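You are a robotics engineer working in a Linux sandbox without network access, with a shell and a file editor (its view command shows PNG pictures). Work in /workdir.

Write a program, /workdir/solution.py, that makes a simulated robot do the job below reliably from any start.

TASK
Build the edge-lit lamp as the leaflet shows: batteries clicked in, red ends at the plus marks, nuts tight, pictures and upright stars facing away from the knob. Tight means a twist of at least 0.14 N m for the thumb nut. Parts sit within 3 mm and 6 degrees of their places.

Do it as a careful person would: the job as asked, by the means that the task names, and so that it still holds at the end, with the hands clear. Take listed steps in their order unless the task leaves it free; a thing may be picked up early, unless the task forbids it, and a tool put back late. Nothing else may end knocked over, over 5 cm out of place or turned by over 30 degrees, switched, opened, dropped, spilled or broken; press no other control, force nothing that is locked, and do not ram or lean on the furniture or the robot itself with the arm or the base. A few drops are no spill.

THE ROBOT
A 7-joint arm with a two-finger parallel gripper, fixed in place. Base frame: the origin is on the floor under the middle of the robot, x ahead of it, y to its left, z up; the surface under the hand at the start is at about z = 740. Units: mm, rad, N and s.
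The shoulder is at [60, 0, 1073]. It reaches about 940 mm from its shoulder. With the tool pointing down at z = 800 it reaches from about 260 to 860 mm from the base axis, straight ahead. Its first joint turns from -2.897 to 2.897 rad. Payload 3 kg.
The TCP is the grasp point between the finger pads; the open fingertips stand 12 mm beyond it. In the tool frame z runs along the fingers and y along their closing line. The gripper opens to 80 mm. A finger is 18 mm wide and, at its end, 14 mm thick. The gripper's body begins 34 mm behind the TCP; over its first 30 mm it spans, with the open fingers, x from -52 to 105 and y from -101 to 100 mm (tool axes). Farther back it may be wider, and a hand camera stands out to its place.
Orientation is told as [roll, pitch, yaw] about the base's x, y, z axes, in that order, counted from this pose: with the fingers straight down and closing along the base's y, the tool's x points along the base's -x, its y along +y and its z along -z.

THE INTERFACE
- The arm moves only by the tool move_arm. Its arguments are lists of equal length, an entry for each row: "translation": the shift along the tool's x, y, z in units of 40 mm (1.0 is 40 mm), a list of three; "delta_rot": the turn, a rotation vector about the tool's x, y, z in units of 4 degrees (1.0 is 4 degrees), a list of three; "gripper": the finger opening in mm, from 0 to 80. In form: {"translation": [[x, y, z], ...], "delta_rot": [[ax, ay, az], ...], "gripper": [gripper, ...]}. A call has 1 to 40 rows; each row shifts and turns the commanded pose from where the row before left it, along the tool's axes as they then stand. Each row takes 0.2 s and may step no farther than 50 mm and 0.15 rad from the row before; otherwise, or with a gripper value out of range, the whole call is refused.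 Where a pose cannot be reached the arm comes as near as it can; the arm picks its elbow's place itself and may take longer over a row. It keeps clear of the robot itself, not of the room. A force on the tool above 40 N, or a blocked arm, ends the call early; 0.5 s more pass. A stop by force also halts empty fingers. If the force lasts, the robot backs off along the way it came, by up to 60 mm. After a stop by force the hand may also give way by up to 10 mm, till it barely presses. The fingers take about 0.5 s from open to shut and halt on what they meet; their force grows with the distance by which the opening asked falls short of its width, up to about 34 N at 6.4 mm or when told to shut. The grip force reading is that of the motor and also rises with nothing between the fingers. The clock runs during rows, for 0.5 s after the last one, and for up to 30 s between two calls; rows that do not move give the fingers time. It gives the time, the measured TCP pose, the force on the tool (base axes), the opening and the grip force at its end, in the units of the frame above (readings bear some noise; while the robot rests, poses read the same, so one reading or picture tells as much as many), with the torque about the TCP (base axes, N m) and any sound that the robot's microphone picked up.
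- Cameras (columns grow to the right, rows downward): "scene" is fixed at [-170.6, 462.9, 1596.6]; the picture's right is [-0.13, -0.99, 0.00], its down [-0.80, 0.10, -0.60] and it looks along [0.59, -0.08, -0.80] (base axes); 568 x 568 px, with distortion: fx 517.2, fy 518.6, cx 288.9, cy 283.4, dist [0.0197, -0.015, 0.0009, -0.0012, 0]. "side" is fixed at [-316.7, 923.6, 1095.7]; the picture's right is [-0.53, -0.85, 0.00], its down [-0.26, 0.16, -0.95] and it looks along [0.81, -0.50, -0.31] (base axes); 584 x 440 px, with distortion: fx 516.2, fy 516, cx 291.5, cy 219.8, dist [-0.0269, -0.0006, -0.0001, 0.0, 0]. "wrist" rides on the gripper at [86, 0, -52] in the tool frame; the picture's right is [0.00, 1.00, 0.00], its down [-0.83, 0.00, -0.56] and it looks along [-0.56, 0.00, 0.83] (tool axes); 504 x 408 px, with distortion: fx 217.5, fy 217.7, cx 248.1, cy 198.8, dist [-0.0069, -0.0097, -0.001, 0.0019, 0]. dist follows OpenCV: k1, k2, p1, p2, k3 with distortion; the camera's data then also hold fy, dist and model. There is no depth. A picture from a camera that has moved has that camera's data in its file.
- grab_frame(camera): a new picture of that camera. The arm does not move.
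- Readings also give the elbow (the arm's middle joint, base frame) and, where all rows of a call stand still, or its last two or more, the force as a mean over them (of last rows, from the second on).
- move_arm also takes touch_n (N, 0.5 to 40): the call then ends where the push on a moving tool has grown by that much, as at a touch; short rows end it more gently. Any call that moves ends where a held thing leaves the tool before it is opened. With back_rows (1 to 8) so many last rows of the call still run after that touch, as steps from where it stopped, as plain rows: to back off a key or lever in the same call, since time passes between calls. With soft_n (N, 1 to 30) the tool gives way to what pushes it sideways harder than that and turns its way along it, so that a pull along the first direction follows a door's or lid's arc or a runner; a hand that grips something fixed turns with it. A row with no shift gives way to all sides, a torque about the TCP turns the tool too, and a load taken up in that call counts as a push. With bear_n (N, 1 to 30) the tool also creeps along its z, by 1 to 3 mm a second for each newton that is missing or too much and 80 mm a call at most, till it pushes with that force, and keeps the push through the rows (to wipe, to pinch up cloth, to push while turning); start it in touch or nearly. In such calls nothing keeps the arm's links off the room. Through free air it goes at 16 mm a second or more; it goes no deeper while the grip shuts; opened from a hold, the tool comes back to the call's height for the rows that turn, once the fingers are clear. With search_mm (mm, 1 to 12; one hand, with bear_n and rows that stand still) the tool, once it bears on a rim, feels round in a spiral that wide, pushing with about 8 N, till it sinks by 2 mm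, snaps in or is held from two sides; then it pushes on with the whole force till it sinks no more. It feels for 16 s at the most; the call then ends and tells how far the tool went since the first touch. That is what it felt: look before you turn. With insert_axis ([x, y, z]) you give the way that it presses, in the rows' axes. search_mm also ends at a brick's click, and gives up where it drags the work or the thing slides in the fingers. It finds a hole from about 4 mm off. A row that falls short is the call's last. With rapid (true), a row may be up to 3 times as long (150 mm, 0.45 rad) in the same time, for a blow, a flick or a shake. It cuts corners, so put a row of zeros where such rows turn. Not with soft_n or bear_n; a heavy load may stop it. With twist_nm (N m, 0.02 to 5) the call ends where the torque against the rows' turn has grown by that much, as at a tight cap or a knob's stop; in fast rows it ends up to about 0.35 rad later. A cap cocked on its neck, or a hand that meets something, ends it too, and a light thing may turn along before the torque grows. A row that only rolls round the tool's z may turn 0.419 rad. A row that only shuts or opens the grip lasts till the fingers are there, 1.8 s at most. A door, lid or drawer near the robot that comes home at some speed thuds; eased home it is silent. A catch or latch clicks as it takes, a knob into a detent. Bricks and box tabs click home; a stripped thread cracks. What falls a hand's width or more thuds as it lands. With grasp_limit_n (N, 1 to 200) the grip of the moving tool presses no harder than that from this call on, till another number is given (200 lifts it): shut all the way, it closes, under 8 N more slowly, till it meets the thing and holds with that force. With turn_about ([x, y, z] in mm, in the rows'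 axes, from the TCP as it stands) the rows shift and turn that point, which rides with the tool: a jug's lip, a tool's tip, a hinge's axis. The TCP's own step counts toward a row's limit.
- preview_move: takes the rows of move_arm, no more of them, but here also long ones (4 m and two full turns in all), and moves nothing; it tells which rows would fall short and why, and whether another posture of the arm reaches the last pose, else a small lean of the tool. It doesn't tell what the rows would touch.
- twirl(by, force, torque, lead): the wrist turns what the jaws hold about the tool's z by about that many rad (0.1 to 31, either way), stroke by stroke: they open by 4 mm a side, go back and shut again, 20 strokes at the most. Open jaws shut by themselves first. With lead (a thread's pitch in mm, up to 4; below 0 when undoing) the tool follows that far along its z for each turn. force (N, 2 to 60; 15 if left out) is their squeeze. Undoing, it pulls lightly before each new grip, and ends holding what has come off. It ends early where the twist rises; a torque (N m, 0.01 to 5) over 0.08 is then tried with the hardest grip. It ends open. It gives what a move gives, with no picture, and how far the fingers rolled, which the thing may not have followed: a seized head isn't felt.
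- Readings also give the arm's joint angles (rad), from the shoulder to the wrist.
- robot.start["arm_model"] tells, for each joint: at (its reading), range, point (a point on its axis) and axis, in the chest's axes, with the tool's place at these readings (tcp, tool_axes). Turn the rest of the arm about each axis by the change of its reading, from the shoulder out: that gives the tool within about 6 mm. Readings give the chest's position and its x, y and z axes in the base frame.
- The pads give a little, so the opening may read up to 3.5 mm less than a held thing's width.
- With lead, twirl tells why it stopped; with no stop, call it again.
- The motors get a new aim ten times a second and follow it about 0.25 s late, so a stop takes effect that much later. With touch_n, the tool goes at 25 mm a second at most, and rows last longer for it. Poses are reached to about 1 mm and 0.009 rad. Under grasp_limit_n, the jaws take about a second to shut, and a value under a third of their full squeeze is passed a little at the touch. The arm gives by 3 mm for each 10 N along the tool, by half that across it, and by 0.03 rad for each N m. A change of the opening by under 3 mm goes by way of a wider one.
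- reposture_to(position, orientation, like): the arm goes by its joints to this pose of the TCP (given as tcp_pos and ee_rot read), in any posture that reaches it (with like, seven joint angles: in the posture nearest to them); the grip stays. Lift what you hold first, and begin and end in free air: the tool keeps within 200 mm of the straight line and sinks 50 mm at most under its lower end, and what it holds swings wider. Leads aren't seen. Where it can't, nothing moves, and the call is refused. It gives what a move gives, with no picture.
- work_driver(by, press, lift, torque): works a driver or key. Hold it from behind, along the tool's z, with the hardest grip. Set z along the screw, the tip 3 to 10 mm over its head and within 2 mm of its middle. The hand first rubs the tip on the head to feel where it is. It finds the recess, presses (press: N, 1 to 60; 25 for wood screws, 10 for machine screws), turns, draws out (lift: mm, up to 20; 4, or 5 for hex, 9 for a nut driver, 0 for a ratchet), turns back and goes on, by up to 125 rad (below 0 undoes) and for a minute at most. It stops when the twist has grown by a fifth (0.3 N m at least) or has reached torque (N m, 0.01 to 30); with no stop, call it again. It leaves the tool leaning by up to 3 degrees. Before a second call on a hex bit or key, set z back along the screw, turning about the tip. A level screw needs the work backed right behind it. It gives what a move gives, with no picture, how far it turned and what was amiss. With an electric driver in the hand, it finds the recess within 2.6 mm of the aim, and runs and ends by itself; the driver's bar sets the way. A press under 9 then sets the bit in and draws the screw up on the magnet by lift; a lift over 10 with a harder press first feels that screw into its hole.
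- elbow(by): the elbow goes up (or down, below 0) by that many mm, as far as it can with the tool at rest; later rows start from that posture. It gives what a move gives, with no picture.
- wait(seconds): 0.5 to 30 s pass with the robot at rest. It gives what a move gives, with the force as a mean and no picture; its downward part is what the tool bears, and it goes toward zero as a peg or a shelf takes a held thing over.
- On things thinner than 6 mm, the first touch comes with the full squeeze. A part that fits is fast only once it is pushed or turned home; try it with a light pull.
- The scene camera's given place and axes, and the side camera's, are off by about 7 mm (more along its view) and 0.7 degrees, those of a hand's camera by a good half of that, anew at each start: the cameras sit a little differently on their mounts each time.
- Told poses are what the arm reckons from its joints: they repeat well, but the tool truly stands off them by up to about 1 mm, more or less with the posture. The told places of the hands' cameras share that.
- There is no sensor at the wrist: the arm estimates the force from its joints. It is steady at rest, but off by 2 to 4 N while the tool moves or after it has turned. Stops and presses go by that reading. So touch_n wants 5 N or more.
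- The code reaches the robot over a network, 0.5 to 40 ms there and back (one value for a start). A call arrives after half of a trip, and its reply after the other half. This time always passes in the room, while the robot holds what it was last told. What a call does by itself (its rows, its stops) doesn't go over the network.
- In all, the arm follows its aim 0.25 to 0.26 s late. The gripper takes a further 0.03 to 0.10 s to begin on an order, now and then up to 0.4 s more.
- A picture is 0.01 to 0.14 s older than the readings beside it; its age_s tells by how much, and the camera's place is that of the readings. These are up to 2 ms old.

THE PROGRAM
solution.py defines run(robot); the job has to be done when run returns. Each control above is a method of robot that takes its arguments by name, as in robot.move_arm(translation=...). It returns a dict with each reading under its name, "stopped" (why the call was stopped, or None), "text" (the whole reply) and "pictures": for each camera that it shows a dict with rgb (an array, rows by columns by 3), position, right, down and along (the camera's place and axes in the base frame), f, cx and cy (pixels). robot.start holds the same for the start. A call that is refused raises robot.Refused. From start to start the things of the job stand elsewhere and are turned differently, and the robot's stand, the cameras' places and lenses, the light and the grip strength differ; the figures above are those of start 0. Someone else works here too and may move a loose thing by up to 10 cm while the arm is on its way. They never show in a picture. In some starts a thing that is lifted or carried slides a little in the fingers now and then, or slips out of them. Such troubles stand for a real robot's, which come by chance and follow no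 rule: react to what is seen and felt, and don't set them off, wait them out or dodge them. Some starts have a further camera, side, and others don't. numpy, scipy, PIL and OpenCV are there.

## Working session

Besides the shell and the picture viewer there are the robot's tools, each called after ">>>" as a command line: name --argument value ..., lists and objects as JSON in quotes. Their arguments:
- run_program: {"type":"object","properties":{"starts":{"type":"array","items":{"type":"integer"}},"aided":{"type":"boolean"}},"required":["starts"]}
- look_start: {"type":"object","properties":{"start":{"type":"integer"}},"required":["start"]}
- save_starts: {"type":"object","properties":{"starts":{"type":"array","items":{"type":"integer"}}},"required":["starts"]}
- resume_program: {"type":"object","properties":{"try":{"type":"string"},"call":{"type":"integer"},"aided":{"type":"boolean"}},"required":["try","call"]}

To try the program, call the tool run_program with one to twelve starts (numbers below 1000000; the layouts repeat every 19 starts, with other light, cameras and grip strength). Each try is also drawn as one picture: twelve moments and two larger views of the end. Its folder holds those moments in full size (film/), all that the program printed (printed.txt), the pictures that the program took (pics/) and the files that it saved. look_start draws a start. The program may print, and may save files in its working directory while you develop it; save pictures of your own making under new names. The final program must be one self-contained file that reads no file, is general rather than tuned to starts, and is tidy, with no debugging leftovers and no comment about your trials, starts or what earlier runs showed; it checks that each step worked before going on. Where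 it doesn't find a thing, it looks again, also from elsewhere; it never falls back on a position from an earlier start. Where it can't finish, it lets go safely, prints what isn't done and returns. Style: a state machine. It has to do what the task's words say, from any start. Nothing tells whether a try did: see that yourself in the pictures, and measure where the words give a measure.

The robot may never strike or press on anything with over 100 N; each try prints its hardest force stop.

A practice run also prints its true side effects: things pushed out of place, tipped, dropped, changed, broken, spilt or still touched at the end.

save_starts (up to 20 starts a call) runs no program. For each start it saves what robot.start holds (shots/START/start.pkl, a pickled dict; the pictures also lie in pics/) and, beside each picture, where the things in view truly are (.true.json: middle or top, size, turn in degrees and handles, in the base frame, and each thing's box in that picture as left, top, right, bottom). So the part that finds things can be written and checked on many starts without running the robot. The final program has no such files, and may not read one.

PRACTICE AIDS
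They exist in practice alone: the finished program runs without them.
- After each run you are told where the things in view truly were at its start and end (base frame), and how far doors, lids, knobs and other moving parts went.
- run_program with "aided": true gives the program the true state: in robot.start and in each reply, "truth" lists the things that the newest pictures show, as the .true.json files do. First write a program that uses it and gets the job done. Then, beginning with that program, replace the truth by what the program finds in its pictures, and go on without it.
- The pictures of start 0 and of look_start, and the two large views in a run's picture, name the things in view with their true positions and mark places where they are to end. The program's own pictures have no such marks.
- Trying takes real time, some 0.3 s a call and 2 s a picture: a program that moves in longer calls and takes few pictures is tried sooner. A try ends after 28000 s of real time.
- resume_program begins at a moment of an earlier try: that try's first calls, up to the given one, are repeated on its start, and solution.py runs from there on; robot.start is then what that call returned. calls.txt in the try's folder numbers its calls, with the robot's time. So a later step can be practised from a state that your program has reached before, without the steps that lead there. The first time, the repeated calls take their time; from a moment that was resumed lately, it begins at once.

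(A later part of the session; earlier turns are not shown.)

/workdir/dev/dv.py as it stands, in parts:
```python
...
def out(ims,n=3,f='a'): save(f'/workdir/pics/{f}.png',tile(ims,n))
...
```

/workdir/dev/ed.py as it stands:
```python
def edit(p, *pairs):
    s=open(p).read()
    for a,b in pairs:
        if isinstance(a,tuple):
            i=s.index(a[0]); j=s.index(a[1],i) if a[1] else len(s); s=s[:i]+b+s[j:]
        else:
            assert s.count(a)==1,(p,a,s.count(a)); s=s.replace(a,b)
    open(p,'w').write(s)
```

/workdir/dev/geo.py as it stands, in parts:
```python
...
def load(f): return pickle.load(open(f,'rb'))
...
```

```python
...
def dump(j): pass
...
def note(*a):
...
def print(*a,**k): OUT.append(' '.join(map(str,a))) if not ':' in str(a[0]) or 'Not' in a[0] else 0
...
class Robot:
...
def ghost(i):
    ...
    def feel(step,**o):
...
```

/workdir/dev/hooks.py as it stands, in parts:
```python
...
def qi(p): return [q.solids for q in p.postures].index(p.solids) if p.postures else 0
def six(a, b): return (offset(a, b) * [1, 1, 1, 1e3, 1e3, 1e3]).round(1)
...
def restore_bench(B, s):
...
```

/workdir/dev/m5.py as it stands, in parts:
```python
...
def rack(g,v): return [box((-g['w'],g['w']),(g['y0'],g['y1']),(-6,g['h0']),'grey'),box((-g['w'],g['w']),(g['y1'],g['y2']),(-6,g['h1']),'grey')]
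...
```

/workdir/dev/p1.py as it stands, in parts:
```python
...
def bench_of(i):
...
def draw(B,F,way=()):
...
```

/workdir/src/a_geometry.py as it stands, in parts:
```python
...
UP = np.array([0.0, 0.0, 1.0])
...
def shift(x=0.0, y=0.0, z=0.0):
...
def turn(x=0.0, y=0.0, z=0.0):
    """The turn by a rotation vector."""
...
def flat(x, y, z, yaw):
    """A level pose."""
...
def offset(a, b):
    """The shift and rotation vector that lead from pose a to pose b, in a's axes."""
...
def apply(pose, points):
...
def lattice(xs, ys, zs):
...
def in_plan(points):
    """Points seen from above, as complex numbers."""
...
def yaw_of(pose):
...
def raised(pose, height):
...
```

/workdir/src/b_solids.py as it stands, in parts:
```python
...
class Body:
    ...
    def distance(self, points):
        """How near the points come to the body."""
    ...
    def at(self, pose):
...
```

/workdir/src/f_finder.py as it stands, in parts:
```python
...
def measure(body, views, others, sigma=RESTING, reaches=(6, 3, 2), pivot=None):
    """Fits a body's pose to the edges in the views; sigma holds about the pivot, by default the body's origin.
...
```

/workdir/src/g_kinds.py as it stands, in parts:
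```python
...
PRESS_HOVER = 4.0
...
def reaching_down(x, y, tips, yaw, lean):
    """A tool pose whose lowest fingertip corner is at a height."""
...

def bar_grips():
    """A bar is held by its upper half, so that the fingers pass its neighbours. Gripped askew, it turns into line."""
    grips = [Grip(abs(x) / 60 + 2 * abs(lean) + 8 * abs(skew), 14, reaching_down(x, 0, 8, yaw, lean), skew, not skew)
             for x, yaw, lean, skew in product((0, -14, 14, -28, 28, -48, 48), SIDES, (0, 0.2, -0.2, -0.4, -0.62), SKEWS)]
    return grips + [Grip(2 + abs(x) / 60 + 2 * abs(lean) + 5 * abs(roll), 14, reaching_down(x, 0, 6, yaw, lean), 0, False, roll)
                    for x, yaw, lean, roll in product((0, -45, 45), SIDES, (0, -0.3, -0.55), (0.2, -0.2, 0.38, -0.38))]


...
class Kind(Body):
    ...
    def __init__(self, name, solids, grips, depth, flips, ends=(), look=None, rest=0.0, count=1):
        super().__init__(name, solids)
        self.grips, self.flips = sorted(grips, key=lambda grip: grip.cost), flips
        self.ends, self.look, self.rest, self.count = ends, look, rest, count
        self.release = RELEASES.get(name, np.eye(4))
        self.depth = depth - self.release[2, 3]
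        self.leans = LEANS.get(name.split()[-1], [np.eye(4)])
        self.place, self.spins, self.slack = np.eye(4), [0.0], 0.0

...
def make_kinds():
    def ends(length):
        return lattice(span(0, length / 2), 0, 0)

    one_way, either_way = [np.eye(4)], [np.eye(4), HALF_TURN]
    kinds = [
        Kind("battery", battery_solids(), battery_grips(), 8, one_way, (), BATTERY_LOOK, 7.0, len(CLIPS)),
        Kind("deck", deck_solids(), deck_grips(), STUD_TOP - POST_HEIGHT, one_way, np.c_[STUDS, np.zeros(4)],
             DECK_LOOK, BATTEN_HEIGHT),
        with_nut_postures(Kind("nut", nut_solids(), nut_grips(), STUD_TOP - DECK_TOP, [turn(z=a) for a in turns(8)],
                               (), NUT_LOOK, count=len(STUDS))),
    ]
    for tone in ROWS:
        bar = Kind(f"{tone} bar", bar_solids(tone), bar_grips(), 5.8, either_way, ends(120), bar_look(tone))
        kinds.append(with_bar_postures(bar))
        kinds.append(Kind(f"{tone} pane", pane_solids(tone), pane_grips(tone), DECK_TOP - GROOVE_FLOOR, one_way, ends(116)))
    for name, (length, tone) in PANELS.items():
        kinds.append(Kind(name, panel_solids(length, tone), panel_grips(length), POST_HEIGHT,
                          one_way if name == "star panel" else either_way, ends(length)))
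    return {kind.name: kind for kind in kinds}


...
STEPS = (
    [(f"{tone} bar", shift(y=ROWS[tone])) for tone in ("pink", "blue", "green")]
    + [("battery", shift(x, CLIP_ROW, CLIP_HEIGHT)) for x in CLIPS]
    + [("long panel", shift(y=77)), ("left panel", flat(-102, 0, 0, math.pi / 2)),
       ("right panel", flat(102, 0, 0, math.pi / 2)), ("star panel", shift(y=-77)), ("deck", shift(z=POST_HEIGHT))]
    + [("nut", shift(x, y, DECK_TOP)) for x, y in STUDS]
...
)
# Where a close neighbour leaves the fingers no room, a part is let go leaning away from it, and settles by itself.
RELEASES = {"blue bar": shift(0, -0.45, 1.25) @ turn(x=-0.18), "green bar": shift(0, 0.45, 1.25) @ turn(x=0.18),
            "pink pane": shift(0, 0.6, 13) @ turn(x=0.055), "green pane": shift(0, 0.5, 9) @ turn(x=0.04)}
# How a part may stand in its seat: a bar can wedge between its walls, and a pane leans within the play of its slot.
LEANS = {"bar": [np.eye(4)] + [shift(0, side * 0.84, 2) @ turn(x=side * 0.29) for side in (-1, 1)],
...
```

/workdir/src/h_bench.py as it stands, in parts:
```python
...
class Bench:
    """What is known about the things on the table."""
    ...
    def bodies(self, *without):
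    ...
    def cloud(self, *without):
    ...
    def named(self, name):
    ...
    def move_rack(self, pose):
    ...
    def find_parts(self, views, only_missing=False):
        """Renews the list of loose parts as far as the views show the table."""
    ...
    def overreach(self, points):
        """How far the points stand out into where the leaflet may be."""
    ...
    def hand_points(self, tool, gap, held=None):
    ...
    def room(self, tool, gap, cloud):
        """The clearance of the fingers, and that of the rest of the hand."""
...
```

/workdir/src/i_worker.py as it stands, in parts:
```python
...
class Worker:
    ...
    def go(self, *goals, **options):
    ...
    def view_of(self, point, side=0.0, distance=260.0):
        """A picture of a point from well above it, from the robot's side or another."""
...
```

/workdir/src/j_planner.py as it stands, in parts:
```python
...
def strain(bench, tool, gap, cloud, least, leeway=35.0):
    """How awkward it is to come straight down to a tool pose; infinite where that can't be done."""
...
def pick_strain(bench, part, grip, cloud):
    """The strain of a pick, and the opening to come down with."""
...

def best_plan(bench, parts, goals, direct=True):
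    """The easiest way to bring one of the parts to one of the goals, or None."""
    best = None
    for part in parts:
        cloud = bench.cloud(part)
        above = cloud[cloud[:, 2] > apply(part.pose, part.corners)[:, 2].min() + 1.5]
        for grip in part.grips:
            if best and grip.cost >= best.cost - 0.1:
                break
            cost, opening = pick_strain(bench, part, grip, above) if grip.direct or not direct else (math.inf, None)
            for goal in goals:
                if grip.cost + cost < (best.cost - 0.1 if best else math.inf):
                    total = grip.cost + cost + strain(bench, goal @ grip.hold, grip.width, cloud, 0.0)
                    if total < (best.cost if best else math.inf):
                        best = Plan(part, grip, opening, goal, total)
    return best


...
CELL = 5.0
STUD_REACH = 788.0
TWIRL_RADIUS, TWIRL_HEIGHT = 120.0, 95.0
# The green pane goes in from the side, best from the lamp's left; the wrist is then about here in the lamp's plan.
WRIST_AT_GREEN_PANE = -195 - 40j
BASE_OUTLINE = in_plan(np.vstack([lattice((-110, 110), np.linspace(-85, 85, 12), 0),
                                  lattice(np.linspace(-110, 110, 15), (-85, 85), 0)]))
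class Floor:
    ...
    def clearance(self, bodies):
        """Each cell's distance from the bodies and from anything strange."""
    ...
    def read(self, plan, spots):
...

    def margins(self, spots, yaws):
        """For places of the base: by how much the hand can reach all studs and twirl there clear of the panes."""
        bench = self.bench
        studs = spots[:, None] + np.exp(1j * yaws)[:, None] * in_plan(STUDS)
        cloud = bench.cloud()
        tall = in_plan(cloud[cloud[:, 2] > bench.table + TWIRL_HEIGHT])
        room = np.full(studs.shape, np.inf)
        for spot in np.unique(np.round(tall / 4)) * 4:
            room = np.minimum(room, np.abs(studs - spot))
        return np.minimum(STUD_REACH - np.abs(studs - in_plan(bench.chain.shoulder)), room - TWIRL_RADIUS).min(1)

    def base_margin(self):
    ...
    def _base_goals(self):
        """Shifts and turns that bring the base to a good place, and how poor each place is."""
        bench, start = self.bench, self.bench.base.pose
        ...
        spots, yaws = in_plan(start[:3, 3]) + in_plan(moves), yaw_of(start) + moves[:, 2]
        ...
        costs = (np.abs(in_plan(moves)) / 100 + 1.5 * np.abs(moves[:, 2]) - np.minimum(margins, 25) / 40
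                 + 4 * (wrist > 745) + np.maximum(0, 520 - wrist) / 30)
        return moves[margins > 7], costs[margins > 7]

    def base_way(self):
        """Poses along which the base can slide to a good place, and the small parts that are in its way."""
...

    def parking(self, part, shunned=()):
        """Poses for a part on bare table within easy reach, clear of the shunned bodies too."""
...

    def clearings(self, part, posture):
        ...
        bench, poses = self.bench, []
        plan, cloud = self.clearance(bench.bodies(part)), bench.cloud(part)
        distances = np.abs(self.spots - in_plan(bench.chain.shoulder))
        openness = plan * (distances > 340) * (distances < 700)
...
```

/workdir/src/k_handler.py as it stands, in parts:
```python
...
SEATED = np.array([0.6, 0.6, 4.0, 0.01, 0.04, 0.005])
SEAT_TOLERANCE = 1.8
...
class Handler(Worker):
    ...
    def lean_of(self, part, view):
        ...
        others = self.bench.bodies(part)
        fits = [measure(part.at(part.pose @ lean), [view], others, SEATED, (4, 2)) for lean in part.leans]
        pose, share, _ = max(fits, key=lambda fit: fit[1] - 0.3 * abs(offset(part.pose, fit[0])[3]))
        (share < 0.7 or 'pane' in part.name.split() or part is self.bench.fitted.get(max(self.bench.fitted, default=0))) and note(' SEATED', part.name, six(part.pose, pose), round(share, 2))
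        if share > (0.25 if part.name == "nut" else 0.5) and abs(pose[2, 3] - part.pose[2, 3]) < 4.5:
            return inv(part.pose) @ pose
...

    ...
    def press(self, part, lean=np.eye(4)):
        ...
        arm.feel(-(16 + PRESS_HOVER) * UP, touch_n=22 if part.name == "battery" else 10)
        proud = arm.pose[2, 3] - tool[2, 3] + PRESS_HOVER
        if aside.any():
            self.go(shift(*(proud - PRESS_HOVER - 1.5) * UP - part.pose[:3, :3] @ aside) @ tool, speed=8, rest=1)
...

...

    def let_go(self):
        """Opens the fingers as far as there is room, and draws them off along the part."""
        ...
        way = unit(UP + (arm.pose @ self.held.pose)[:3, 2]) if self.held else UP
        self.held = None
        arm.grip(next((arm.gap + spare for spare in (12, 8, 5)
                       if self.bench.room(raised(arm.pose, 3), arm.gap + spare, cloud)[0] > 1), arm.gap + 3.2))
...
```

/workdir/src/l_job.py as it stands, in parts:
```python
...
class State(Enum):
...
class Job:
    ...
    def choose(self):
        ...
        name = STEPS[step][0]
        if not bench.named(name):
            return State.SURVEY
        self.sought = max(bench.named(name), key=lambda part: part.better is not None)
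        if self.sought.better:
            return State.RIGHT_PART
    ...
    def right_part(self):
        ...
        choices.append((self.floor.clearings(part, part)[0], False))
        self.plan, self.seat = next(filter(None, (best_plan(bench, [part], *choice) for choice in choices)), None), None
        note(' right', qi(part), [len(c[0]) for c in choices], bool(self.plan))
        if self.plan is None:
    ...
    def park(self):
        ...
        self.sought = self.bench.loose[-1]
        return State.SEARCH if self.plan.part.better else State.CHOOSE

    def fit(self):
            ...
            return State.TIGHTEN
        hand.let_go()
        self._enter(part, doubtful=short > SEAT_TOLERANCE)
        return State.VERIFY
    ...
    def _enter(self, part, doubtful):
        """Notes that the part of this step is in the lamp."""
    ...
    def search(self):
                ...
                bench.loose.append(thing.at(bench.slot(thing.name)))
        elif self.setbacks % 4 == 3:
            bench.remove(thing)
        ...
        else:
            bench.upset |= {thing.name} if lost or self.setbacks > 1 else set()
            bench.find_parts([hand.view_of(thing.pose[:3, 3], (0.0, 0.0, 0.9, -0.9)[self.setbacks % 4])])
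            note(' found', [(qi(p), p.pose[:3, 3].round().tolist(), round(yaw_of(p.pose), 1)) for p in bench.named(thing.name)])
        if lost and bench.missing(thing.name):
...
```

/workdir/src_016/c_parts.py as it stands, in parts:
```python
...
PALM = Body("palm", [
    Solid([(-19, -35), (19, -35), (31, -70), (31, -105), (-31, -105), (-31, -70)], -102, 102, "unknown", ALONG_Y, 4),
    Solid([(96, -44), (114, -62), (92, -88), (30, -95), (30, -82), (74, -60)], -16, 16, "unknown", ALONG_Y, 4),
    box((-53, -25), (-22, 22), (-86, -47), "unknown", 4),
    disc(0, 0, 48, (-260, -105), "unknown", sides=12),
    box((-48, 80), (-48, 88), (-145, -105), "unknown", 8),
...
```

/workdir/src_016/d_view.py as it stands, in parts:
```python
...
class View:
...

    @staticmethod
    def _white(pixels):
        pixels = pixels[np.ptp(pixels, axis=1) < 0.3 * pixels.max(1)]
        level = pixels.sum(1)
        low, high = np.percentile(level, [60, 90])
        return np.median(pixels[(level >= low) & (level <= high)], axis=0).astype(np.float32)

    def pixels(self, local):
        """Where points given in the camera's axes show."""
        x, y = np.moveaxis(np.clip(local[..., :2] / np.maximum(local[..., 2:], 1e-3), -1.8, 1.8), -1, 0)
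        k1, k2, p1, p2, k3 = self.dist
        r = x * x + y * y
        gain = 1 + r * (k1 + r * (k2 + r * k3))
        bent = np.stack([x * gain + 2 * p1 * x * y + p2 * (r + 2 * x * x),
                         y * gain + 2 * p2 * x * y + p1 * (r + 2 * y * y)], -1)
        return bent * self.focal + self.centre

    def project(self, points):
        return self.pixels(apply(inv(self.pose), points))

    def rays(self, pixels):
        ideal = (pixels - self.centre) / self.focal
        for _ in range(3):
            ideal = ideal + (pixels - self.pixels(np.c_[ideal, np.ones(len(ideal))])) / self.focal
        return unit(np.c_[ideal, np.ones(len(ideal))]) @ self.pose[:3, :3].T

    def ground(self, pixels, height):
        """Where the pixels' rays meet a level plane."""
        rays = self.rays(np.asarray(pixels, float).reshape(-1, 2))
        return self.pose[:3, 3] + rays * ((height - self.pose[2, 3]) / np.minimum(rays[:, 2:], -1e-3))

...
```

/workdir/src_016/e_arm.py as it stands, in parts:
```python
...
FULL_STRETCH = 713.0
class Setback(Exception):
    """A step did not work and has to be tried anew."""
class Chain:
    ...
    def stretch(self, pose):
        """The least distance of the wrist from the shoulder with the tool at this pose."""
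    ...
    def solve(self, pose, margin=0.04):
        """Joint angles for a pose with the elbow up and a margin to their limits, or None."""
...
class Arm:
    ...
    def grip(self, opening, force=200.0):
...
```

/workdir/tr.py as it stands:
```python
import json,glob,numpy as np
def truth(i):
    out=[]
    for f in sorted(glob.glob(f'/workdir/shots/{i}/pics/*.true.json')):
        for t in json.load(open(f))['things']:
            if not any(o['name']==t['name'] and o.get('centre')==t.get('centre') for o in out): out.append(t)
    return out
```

```bash
cd /workdir; cat dev/ghost.py
```

```text
# runs the real Job on a kinematic ghost arm, from saved surveys
exec(open('/workdir/dev/p1.py').read().split("def simulate")[0])
def dump(j): pass
OUT=[]
def note(*a):
    if a[0]=='STEP':
        if a[3] or a[5]>2.5 or a[2]=='pink pane': OUT.append(f"{'park-' if a[3] else ''}{a[2]}({a[5]}{' %s %.1f'%(a[7][[0,2]],a[8][0]) if 'pane' in a[2] and 'panel' not in a[2] else ''})")
        G.ctx=a[2]
    elif a[0]=='SETBACK': OUT.append('!'+str(a[1]).upper())
    elif a[0]==' base way' and not a[2]: OUT.append(f'base{a[1][[0,1,5]].round()}')
    elif a[0]==' pull': OUT.append(f'rack{a[1]}{a[2]}')
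    elif a[0]==' deck at': OUT.append('pulldeck')
    elif a[0]=='STATE': G.state=a[1]
def print(*a,**k): OUT.append(' '.join(map(str,a))) if not ':' in str(a[0]) or 'Not' in a[0] else 0
class G: state=ctx=''; seen=set(); t=0
def flag(s):
    k=(s.split('=')[0],G.state,G.ctx)
    if k not in G.seen: G.seen.add(k); OUT.append(f'[{G.state[:4]} {G.ctx}: {s}]')
class Robot:
    class Refused(Exception): pass
    def __init__(s,i): s.start=load(f'/workdir/shots/{i}/start.pkl')
def ghost(i):
    OUT.clear(); G.seen=set(); t0=time.time(); job=Job(Robot(i)); h=job.hand; a=h.arm; B=job.bench
    if i<12 and i!=7: job.floor=restore_bench(B,load(sorted(glob.glob(f'/workdir/runs/012_start{i+19}/s0*.pkl'))[0]))
    else:
        B0,F=bench_of(i); B.__dict__.update({k:v for k,v in B0.__dict__.items() if k!='chain'}); F.bench=B; job.floor=F
    job.rack_home=B.rack.pose; im0=draw(B,job.floor); a.opening=0
    def check(p,target):
        s=CH.stretch(p)-FULL_STRETCH
        if s>3: flag(f'stretch={s:.0f}')
        cl=B.cloud(target,*[B.battens]*(G.ctx=='deck')); cl=cl[norm(cl-p[:3,3],axis=1)<300]
        f,m=B.room(p,a.gap,cl)
        if f<-1 and G.state not in('PULL_RACK','RETURN_RACK','PULL_DECK'): flag(f'finger={f:.1f}')
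        if m<1 and G.state not in('PULL_RACK','RETURN_RACK','PLACE_BASE'): flag(f'palm={m:.1f}')
    def rows(poses,**o):
        if 'grasp_limit_n' in o: a.gap=(19 if G.state=='PLACE_BASE' else job.plan.grip.width-1) if a.opening==0 else a.opening
        elif not h.held and G.state not in('PLACE_BASE','TIGHTEN'): a.gap=a.opening
        for p in poses[::-3]: check(p,B.base if G.state=='PLACE_BASE' else job.plan and job.plan.part if G.state!='FIT' or h.held else None)
        a.aim=a.pose=poses[-1]; a.stopped=None; a.heard='snap'; j=CH.solve(a.pose); a.joints=a.joints if j is None else j; return True
    def swing(goal,j):
        r=h._way_room(a.joints,j,B.cloud())
        if r<8: flag(f'way={r:.0f}')
        a.aim=a.pose=goal; a.joints=j; a.stopped=None; return True
    def feel(step,**o):
        if G.state in('FIT','PARK') and G.ctx not in('pink pane','green pane'): step=step+(4 if G.ctx=='battery' and G.state=='FIT' else 2.5)*UP
        a.move(shift(*step)@a.aim); return True
    def twirl(**o):
        cl=B.cloud(B.fitted[job.step]); r=min(B.room(a.pose@turn(z=q),30,cl)[1] for q in turns(24))
        if r<5: flag(f'twirl={r:.0f}')
        a.stopped='torque asked'; return 37
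    a._rows,a.swing,a.feel,a.twirl=rows,swing,feel,twirl
    h.picture=lambda:None; h.sight=lambda b,v:True; h.sight_held=lambda v,s:None; h.lean_of=lambda p,v:np.eye(4); globals()['extent']=lambda *a:99; B.find_parts=lambda *a,**k:None
    def survey(): OUT.append('SURVEY'); return State.GIVE_UP
    job.survey=survey
    def recover(): return None
    job.recover=recover
    job.run(State.CHOOSE)
    sys.stdout.write(f'{i}: '+' '.join(OUT)+f' {time.time()-t0:.0f}s\n'); sys.stdout.flush()
    im=np.ascontiguousarray(np.hstack([im0,draw(B,job.floor)])); cv2.putText(im,str(i),(5,20),0,.7,(255,0,0),2); return im
if __name__=='__main__':
    from multiprocessing import Pool
    L=[int(a) for a in sys.argv[1:]] or range(19)
    out(Pool(2).map(ghost,L,1)[:6],2)
```

```bash
cd /workdir
python - <<'E'
exec(open('dev/ed.py').read())
edit('src/g_kinds.py',
("reaching_down(x, 0, 8, yaw, lean), skew, not skew)","reaching_down(x, 0, tips, yaw, lean), skew, not skew)"),
("def bar_grips():","def bar_grips(tips):"),
("bar_grips(), 5.8","bar_grips(8 if tone == \"pink\" else 10), 5.8"),
("""        self.release = RELEASES.get(name, np.eye(4))
""","""        self.release, self.rise = RELEASES.get(name, (np.eye(4), 0.0))
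"""),
(("# Where a close neighbour","# How a part may stand"),
"""# Where a close neighbour leaves the fingers no room, a part is lowered leaning away from it, raised so far that the
# fingers open above the neighbour, and left to settle by itself.
RELEASES = {"blue bar": (shift(0, -0.55, 1.4) @ turn(x=-0.2), 2.5), "green bar": (shift(0, 0.55, 1.4) @ turn(x=0.2), 2.5),
            "pink pane": (shift(0, 0.6, 13) @ turn(x=0.055), 0.0), "green pane": (shift(0, 0.5, 9) @ turn(x=0.04), 0.0)}
"""))
edit('src/k_handler.py',
("""        fits = [measure(part.at(part.pose @ lean), [view], others, SEATED, (4, 2)) for lean in part.leans]
        pose, share, _ = max(fits, key=lambda fit: fit[1] - 0.3 * abs(offset(part.pose, fit[0])[3]))
""","""        fits = [(*measure(part.at(part.pose @ lean), [view], others, SEATED, (4, 2))[:2], lean) for lean in part.leans]
        pose, share, lean = max(fits, key=lambda fit: fit[1] - 0.3 * abs(offset(part.pose, fit[0])[3]))
"""),
("abs(pose[2, 3] - part.pose[2, 3]) < 4.5:","abs((pose - part.pose @ lean)[2, 3]) < 4.5:"),
("""        proud = arm.pose[2, 3] - tool[2, 3] + PRESS_HOVER
""","""        if part.name.endswith("bar") and arm.pose[2, 3] - tool[2, 3] + PRESS_HOVER > SEAT_TOLERANCE:
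            arm.feel(-(4 + PRESS_HOVER) * UP, touch_n=28)
        proud = arm.pose[2, 3] - tool[2, 3] + PRESS_HOVER
"""),
("""        self.held = None
        arm.grip(next(""","""        if rise:
            self.go(raised(arm.aim, rise), speed=20, rest=1)
        self.held = None
        arm.grip(next("""),
("def let_go(self):","def let_go(self, rise=0.0):"))
edit('src/l_job.py',
("""        hand.let_go()
        self._enter(part, doubtful=short""","""        hand.let_go(part.rise)
        self._enter(part, doubtful=short"""),
("""        return State.SEARCH if self.plan.part.better else State.CHOOSE
""","""        if self.plan.part.better:
            self.bench.find_parts([self.hand.view_of(self.sought.pose[:3, 3])])
            note(' found', [(qi(p), p.pose[:3, 3].round().tolist(), round(yaw_of(p.pose), 1)) for p in self.bench.named(self.sought.name)])
        return State.CHOOSE
"""),
("elif self.setbacks % 4 == 3:","elif self.setbacks % 4 == 3 and thing.better is None:"),
("""            bench.upset |= {thing.name} if lost or self.setbacks > 1 else set()
            bench.find_parts([hand.view_of(thing.pose[:3, 3], (0.0, 0.0, 0.9, -0.9)[self.setbacks % 4])])
""","""            bench.upset |= {thing.name} if lost or self.setbacks > 1 else set()
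            bench.find_parts([hand.view_of(thing.pose[:3, 3], (0.0, 0.0, 0.9, -0.9)[self.setbacks % 4])])
"""),
("""        if not bench.named(name):
            return State.SURVEY
""","""        if not bench.named(name):
            bench.upset.add(name)
            return State.SURVEY
"""),
("""        self.plan, self.seat = next(filter(None, (best_plan(bench, [part], *choice) for choice in choices)), None), None
""","""        plans = (best_plan(bench, [part], goals, direct, self.floor.clutter(part)) for goals, direct in choices)
        self.plan, self.seat = next(filter(None, plans), None), None
"""))
edit('src/j_planner.py',
("def best_plan(bench, parts, goals, direct=True):","def best_plan(bench, parts, goals, direct=True, clutter=np.zeros((0, 3))):"),
("""        cloud = bench.cloud(part)
        above""","""        cloud = np.vstack([bench.cloud(part), clutter])
        above"""),
("""    def margins(self""","""    def clutter(self, part):
        \"\"\"Points on the rims of whatever strange things there are, except close to a part.\"\"\"
        rims = self.spots[self.strange > cv2.erode(self.strange, np.ones((3, 3), np.uint8))]
        rims = rims[np.abs(rims - in_plan(apply(part.pose, part.points[::12]))[:, None]).min(0) > 35]
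        return np.vstack([np.c_[rims.real, rims.imag, np.full(len(rims), self.bench.table + z)] for z in CLUTTER_HEIGHTS])

    def margins(self"""),
("STUD_REACH = 788.0\n","CLUTTER_HEIGHTS = (15.0, 33.0)\nSTUD_REACH = 788.0\n"),
("plan, cloud = self.clearance(bench.bodies(part)), bench.cloud(part)\n","plan, cloud = self.clearance(bench.bodies(part)), np.vstack([bench.cloud(part), self.clutter(part)])\n"),
)
E
cat dev/p1.py | head -40; timeout 550 python dev/ghost.py 7 17
```

```text
# offline planning through a whole job, from saved surveys
exec(open('/workdir/dev/dv.py').read())
def bench_of(i):
    d=glob.glob(f'/workdir/runs/007_start{i}')
    cs=[load(f) for f in pics(f'007_start{i}')[:3]] if d and i!=4 else [load(f'/workdir/runs/006_start{i}/s{k}.pkl') for k in range(3)]
    vs=[View(c,c['tcp'],c['gap']) for c in cs]; B=Bench(CH); T=truth(i)
    g=lambda n,z:[flat(*t['centre'][:2],z or t['centre'][2],math.radians(t['yaw'])) for t in T if t['name']==n]
    B.base.pose=g('lamp base',751)[0]; B.move_rack(g('star panel',746)[0])
    m=B.search(B.mat,MAT_LOOK,740,vs,least=.66); B.mat.pose=m[0].pose if m else None
    K=B.kinds; B.loose+=[K['deck'].at(g('slotted deck',760)[0])]+[K['battery'].at(p) for p in g('battery',0)]+[K[t+' bar'].at(g(t+' light bar',740)[0]) for t in ROWS]; B.battens.pose=B.named('deck')[0].pose
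    B.loose+=B.search(K['nut'],NUT_LOOK,740,vs,4)
    return B,Floor(B,vs)
def draw(B,F,way=()):
    im=np.repeat((255-F.strange*120)[...,None],3,2).astype(np.uint8); im=cv2.resize(im,None,fx=2.5,fy=2.5,interpolation=0)
    px=lambda p:np.rint(np.c_[((in_plan(p)-F.corner)/2).real,((in_plan(p)-F.corner)/2).imag]).astype(np.int32)
    for b,c in [(b,(0,0,200)) for b in B.bodies()]+[(B.base.at(w),(255,0,0)) for w in way[-1:]]: cv2.polylines(im,[cv2.convexHull(px(apply(b.pose,b.corners)))],True,c,1)
    cv2.circle(im,tuple(px([CH.shoulder])[0].tolist()),394,(0,160,0),1); return im[::-1][150:570,90:560]
def simulate(i):
    B,F=bench_of(i); o=[f'{i}: nuts{len(B.named("nut"))}']; t=time.time(); im=draw(B,F)
    def fetch(parts,sh=()):
        pl=[best_plan(B,[p],F.parking(p,sh),False) for p in parts]; p=min(filter(None,pl),key=lambda p:p.cost,default=None)
        if not p: o.append('CANTFETCH-'+parts[0].name); return False
        p.part.pose=p.goal; o.append(f'park-{p.part.name}({p.cost:.1f})'); return True
    try:
        for k in range(8):
            if F.base_is_placed(): break
            way,bl=F.base_way()
            if k==0: im=draw(B,F,way)
            if bl:
                if not fetch(bl,way): break
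            else:
                p=best_plan(B,[B.base],way[-1:]); o.append(f'base{six(way[0],way[-1])[[0,1,5]].round()}'+(f'({p.cost:.1f})' if p else 'NOGRIP')); B.move_lamp(way[-1])
    except Setback as e: o.append(str(e).upper())
    for s,(n,seat) in enumerate(STEPS):
        for k in range(4):
            parts=B.named(n)
            if not parts: p=None; break
            p=best_plan(B,parts,[B.base.pose@seat@f for f in parts[0].flips])
            if p: break
            try:
7: !THERE IS NO PLACE WITHIN REACH FOR THE BASE 7s
17: park-battery(0.0) park-nut(0.1) park-battery(1.0) base[  97.  -15. -100.] [FIT long panel: way=1] star panel(5.5) rack45[] pink pane(3.2 [ 23. 114.] 0.3) !THE GREEN PANE CAN'T BE REACHED 27s
```

```bash
cd /workdir; grep -n "def out" -A8 dev/dv.py; ls -t /workdir/pics /tmp/*.png /tmp/*.jpg 2>/dev/null | head -3
```

```text
23:def out(ims,n=3,f='a'): save(f'/workdir/pics/{f}.png',tile(ims,n))
24-def six(a,b): return offset(a,b)*[1,1,1,1e3,1e3,1e3]
25-def note(*a): pass
26-exec((lambda s:s[s.index('def restore_bench'):s.index('def restore(')])(open('/workdir/dev/hooks.py').read()))
27-def qi(p): return [q.solids for q in p.postures].index(p.solids) if p.postures else 0
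/workdir/pics:
a.png
b.png
```

View /workdir/pics/a.png

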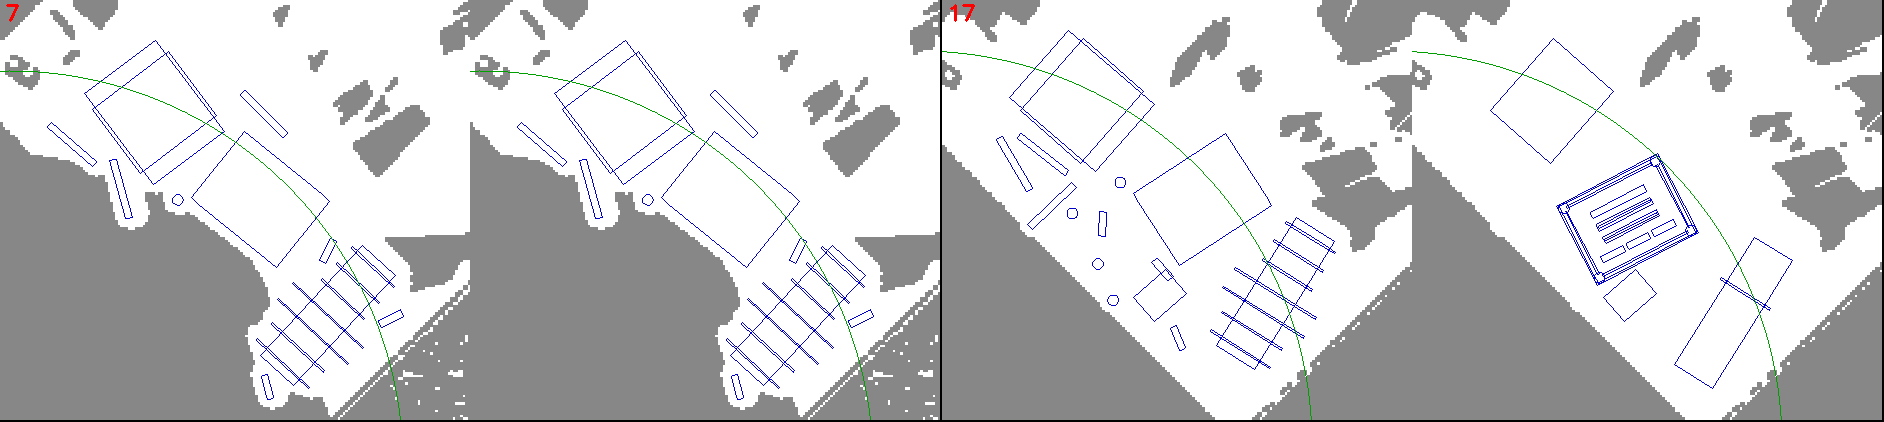

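```bash
cd /workdir; cat > dev/g2.py <<'E'
exec(open('/workdir/dev/ghost.py').read().split("if __name__")[0])
J=[]
_J=Job
def Job(r): J.append(_J(r)); return J[-1]
ghost(int(sys.argv[1])); job=J[0]; B=job.bench
pickle.dump(dict(table=B.table, fixed=[b.pose for b in (B.base, B.rack, B.mat, B.battens)], loose=[(p.name, p.pose) for p in B.loose], fitted={i: (p.name, p.pose) for i, p in B.fitted.items()}, floor=(job.floor.corner, job.floor.strange)),open('/tmp/g17.pkl','wb'))
E
timeout 500 python dev/g2.py 17; cat > dev/g3.py <<'E'
exec(open('/workdir/dev/dv.py').read())
B=Bench(CH); F=restore_bench(B,load('/tmp/g17.pkl')); p=B.named('green pane')[0]; cl=B.cloud(p); goal=B.base.pose@STEPS[-1][1]@p.release
print('wrist',abs(in_plan(apply(B.base.pose,(-195,-40,0)))-in_plan(CH.shoulder)),abs(in_plan(apply(B.base.pose,(195,-40,0)))-in_plan(CH.shoulder)))
for g in p.grips:
    t=goal@g.hold; fr,pr=np.min([B.room(raised(t,h),4,cl) for h in (0,12,28,45)],0)
    if fr>0 and pr>2:
        j=CH.solve(t,.16); print(g.hold[:3,3].round(),g.hold[:3,2].round(2),round(g.hold[0,0],1),'room',round(fr,1),round(pr,1),'slack',round(FULL_STRETCH-CH.stretch(t)),'over',round(B.overreach(B.hand_points(t,4))),'j',j is not None, 'pick',pick_strain(B,p,g,cl)[0])
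E
python dev/g3.py
```

```text
17: park-battery(0.0) park-nut(0.1) park-battery(1.0) base[  97.  -15. -100.] [FIT long panel: way=1] star panel(5.5) rack45[] pink pane(3.2 [ 23. 114.] 0.3) !THE GREEN PANE CAN'T BE REACHED 28sTraceback (most recent call last):
  File "/workdir/dev/g2.py", line 6, in <module>
    pickle.dump(dict(table=B.table, fixed=[b.pose for b in (B.base, B.rack, B.mat, B.battens)], loose=[(p.name, p.pose) for p in B.loose], fitted={i: (p.name, p.pose) for i, p in B.fitted.items()}, floor=(job.floor.corner, job.floor.strange)),open('/tmp/g17.pkl','wb'))
    ^^^^^^
NameError: name 'pickle' is not defined. Did you forget to import 'pickle'?
Traceback (most recent call last):
  File "/workdir/dev/g3.py", line 2, in <module>
    B=Bench(CH); F=restore_bench(B,load('/tmp/g17.pkl')); p=B.named('green pane')[0]; cl=B.cloud(p); goal=B.base.pose@STEPS[-1][1]@p.release
                                   ~~~~^^^^^^^^^^^^^^^^
  File "/workdir/dev/geo.py", line 2, in load
    def load(f): return pickle.load(open(f,'rb'))
                                    ~~~~^^^^^^^^
FileNotFoundError: [Errno 2] No such file or directory: '/tmp/g17.pkl'
```

```bash
cd /workdir; sed -i '1i import pickle' dev/g2.py; timeout 500 python dev/g2.py 17 >/dev/null; python dev/g3.py
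```

```text
wrist 855.7811559366787 489.6377920140654
[-50.   0.  74.] [ 0.68  0.   -0.73] -0.7 room 11.6 2.0 slack -76 over -59 j False pick inf
[-50.   0.  74.] [ 0.68 -0.   -0.73] 0.7 room 11.6 2.0 slack -76 over -73 j False pick 0.0
[49.  0. 51.] [-0.75  0.   -0.66] -0.7 room 1.4 3.8 slack 265 over -262 j False pick inf
[-50.   0.  74.] [ 0.75 -0.   -0.66] 0.7 room 11.7 5.0 slack -96 over -48 j False pick 0.0
[49.  0. 51.] [-0.81  0.   -0.58] -0.6 room 2.0 7.1 slack 266 over -262 j False pick inf
[-50.   0.  74.] [ 0.81 -0.   -0.58] 0.6 room 11.5 8.5 slack -115 over -24 j False pick inf
[49.  0. 51.] [-0.91  0.   -0.41] -0.4 room 3.6 2.9 slack 265 over -263 j False pick inf
[-50.   0.  74.] [ 0.91 -0.   -0.41] 0.4 room 11.2 9.7 slack -150 over 18 j False pick inf
[54.  0. 53.] [-0.61  0.   -0.79] -0.8 room 1.6 2.4 slack 263 over -267 j True pick inf
[54.  0. 53.] [-0.61  0.   -0.79] 0.8 room 1.6 2.4 slack 263 over -267 j True pick inf
[-55.   0.  77.] [ 0.61  0.   -0.79] -0.8 room 12.3 3.2 slack -62 over -60 j False pick 0.1737103678714954
[-55.   0.  77.] [ 0.61 -0.   -0.79] 0.8 room 12.3 3.2 slack -62 over -88 j False pick 0.0
[54.  0. 53.] [-0.68  0.   -0.73] -0.7 room 2.6 5.4 slack 267 over -267 j True pick inf
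[54.  0. 53.] [-0.68  0.   -0.73] 0.7 room 2.6 5.4 slack 267 over -267 j True pick inf
[-55.   0.  77.] [ 0.68  0.   -0.73] -0.7 room 12.2 5.7 slack -81 over -56 j False pick inf
[-55.   0.  77.] [ 0.68 -0.   -0.73] 0.7 room 12.2 5.7 slack -81 over -70 j False pick 0.0
[54.  0. 53.] [-0.75  0.   -0.66] -0.7 room 3.9 8.8 slack 270 over -268 j False pick inf
[-55.   0.  77.] [ 0.75 -0.   -0.66] 0.7 room 12.0 8.9 slack -100 over -45 j False pick 0.0
[-39.   0.  77.] [ 0.91 -0.   -0.41] 0.4 room 11.1 4.7 slack -139 over 5 j False pick inf
[54.  0. 53.] [-0.81  0.   -0.58] -0.6 room 4.6 11.4 slack 271 over -269 j False pick inf
[-55.   0.  77.] [ 0.81 -0.   -0.58] 0.6 room 12.0 12.1 slack -119 over -21 j False pick inf
[54.  0. 53.] [-0.91  0.   -0.41] -0.4 room 6.1 6.4 slack 271 over -269 j False pick inf
[-55.   0.  77.] [ 0.91 -0.   -0.41] 0.4 room 11.7 13.0 slack -154 over 21 j False pick inf
```

```bash
cd /workdir; cat > dev/g3.py <<'E'
exec(open('/workdir/dev/dv.py').read())
B=Bench(CH); F=restore_bench(B,load('/tmp/g17.pkl')); p=B.named('green pane')[0]; goal=B.base.pose@STEPS[-1][1]@p.release; r0=B.rack.pose
for d in (0,45,100):
  B.move_rack(r0@shift(y=-d)); cl=B.cloud(p)
  for g in p.grips:
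    if g.hold[0,3]>40 and strain(B,goal@g.hold,4,cl,0)<99:
        t=p.pose@g.hold; fr,pr=np.min([B.room(raised(t,h),18,cl) for h in (0,12,28,45)],0); j=CH.solve(t,.16); j0=CH.solve(t,-1)
        print(d,g.hold[:3,3].round(),g.hold[:3,2].round(2),round(g.hold[0,0],1),'room',round(fr,1),round(pr,1),'slack',round(FULL_STRETCH-CH.stretch(t)),'over',round(B.overreach(B.hand_points(t,4))),'j',j is not None, j0 is not None and j0.round(2), round(PALM.at(t).distance(apply(p.pose,p.points)),1))
print(CH.limits.T)
E
python dev/g3.py
```

```text
0 [54.  0. 53.] [-0.61  0.   -0.79] -0.8 room 13.8 40.0 slack -103 over 19 j False False 31.5
0 [54.  0. 53.] [-0.61  0.   -0.79] 0.8 room 13.8 35.4 slack -103 over 19 j False False 31.5
0 [54.  0. 53.] [-0.68  0.   -0.73] -0.7 room 13.0 40.0 slack -116 over 29 j False False 31.4
0 [54.  0. 53.] [-0.68  0.   -0.73] 0.7 room 13.0 26.2 slack -116 over 26 j False False 31.4
45 [54.  0. 53.] [-0.61  0.   -0.79] -0.8 room 13.8 40.0 slack -72 over -15 j False False 31.5
45 [54.  0. 53.] [-0.61  0.   -0.79] 0.8 room 13.8 35.4 slack -72 over -12 j False False 31.5
45 [54.  0. 53.] [-0.68  0.   -0.73] -0.7 room 13.0 40.0 slack -86 over -4 j False False 31.4
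45 [54.  0. 53.] [-0.68  0.   -0.73] 0.7 room 13.0 26.2 slack -86 over -5 j False False 31.4
100 [54.  0. 53.] [-0.61  0.   -0.79] -0.8 room 13.8 40.0 slack -36 over -54 j False False 31.5
100 [54.  0. 53.] [-0.61  0.   -0.79] 0.8 room 13.8 35.4 slack -36 over -50 j False False 31.5
100 [54.  0. 53.] [-0.68  0.   -0.73] -0.7 room 13.0 40.0 slack -51 over -44 j False False 31.4
100 [54.  0. 53.] [-0.68  0.   -0.73] 0.7 room 13.0 26.2 slack -51 over -43 j False False 31.4
[[-2.86 -1.73 -2.86  0.1  -2.86 -0.58 -3.65]
 [ 2.86  1.73  2.86  3.04  2.86  3.12  2.08]]
```

```bash
cd /workdir; python - <<'E'
exec(open('dev/ed.py').read())
edit('src/j_planner.py',
(("    def base_way(self):","    def parking("),
'''    @staticmethod
    def _blocks(part, spots, headings):
        """For each way of the base, whether a small part is in it."""
        local = (in_plan(apply(part.pose, part.points[::12])) - spots[..., None]) / headings[..., None]
        apart = np.maximum(np.abs(local.real) - 110, np.abs(local.imag) - 85).min(2)
        return (apart[:, 1:].min(1) < np.minimum(8, apart[:, 0])) | (apart[:, -1] < 22)

    def base_way(self):
        """Poses along which the base can slide to a good place, and the small parts that are in its way."""
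        bench, start, ways = self.bench, self.bench.base.pose, []
        small = [part for part in bench.loose if part.look and part.name != "deck"]
        plan, shares = self.clearance(bench.bodies(bench.base, *small)), np.linspace(0, 1, 9)
        (moves, costs), bulge = self._base_goals(), 4 * shares * (1 - shares)
        for bend, swerve in product((0, 0.15, -0.15, 0.3, -0.3, 0.45, -0.45), (0, 0.2, -0.2)):
            spots = in_plan(start[:3, 3]) + in_plan(moves)[:, None] * (shares + 1j * bend * bulge)
            headings = np.exp(1j * (yaw_of(start) + moves[:, 2:] * shares + swerve * bulge))
            rooms = self.read(plan, spots[..., None] + headings[..., None] * BASE_OUTLINE).min(2)
            free = (rooms.min(1) >= np.minimum(CELL, rooms[:, 0])) & (rooms[:, -1] >= 2 * CELL)
            spots, headings = spots[free], headings[free]
            blocks = np.array([self._blocks(part, spots, headings) for part in small], bool).reshape(len(small), len(spots))
            totals = (costs[free] + blocks.sum(0) - np.minimum(rooms[free, 1:], 25).mean(1) / 12
                      + 2 * (abs(bend) + abs(swerve)))
            ways += [(totals[best], spots[best], headings[best], blocks[:, best]) for best in np.argsort(totals)[:1]]
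        if not ways:
            raise Setback("there is no place within reach for the base")
        _, spots, headings, blocks = min(ways, key=lambda way: way[0])
        way = [flat(spot.real, spot.imag, start[2, 3], np.angle(heading)) for spot, heading in zip(spots, headings)]
        return way, [part for part, blocked in zip(small, blocks) if blocked]

'''),
("+ 4 * (wrist > 745)","+ 10 * (wrist > 745)"))
E
cat > dev/g4.py <<'E'
exec(open('/workdir/dev/p1.py').read().split("def simulate")[0])
ims=[]
for i in map(int,sys.argv[1:]):
    B,F=bench_of(i); t=time.time(); w0=abs(in_plan(apply(B.base.pose,(-195,-40,0)))-in_plan(CH.shoulder)); m=F.base_margin()
    try: way,bl=F.base_way()
    except Setback: print(i,'none'); continue
    print(i,'margin',round(m),'wrist',round(w0),round(abs(in_plan(apply(way[-1],(-195,-40,0)))-in_plan(CH.shoulder))),six(way[0],way[-1])[[0,1,5]].round(),[p.name for p in bl],round(time.time()-t,1)); ims.append(np.ascontiguousarray(draw(B,F,way)))
out(ims[-3:],3)
E
python dev/g4.py $(seq 0 18)
```

```text
0 margin 13 wrist 646 668 [-6. 21.  0.] [] 6.9
1 none
2 none
3 none
4 margin 24 wrist 685 699 [ -0. -14.   0.] [] 6.5
5 margin -10 wrist 682 685 [-35.  -7.   0.] ['pink bar'] 5.7
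6 none
7 none
8 none
9 none
10 none
11 margin -25 wrist 662 653 [-16.  28. 200.] [] 6.2
12 margin -35 wrist 503 479 [-23. -21. 300.] [] 6.4
13 margin -66 wrist 766 743 [-19.  61. 200.] ['nut', 'nut'] 4.3
14 margin -58 wrist 732 457 [ -76.  -95. 1400.] ['nut', 'nut', 'nut'] 4.4
15 margin -92 wrist 766 674 [ -46. -107.    0.] ['battery', 'nut', 'nut'] 3.0
16 margin -38 wrist 733 681 [-28. -28. 200.] ['battery'] 5.6
17 margin -78 wrist 950 855 [ 100.  -29. -100.] ['battery', 'battery', 'nut'] 4.6
18 margin -101 wrist 823 704 [ -49. -135.  200.] ['battery', 'blue bar', 'pink bar', 'nut', 'nut', 'nut'] 2.8
```

```bash
cd /workdir; cat > dev/g5.py <<'E'
exec(open('/workdir/dev/p1.py').read().split("def simulate")[0])
B,F=bench_of(17); start=B.base.pose; small=[p for p in B.loose if p.look and p.name!='deck']; plan=F.clearance(B.bodies(B.base,*small))
mv=lattice(np.arange(-240, 241, 10), np.arange(-240, 241, 10), np.arange(-3.1, 3.11, 0.1)); sp,yw=in_plan(start[:3,3])+in_plan(mv),yaw_of(start)+mv[:,2]
room=F.read(plan,sp[:,None]+np.exp(1j*yw)[:,None]*BASE_OUTLINE).min(1); m=F.margins(sp,yw); w=np.abs(sp+np.exp(1j*yw)*WRIST_AT_GREEN_PANE-in_plan(CH.shoulder))
for y in np.arange(-3.1,3.11,.3):
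    k=np.abs(mv[:,2]-y)<.01; a=k&(room>=5); b=k&(room>=10)&(m>7); print(round(y,1),a.sum(),b.sum(), b.any() and round(w[b].min()), round(m[k&(room>=5)].max(initial=-99)), end=' | ')
E
python dev/g5.py
```

```text
-3.1 282 44 387 88 | -2.8 272 21 400 96 | -2.5 189 0 False 26 | -2.2 149 0 False 41 | -1.9 138 1 600 81 | -1.6 201 10 628 114 | -1.3 256 9 666 137 | -1.0 178 0 False 106 | -0.7 151 0 False 70 | -0.4 182 19 792 58 | -0.1 238 37 791 78 | 0.2 310 42 776 103 | 0.5 213 1 769 66 | 0.8 167 1 740 28 | 1.1 138 1 696 58 | 1.4 164 2 630 91 | 1.7 254 10 542 126 | 2.0 212 2 497 131 | 2.3 157 1 541 24 | 2.6 172 11 449 66 | 2.9 217 28 412 68 | 
```

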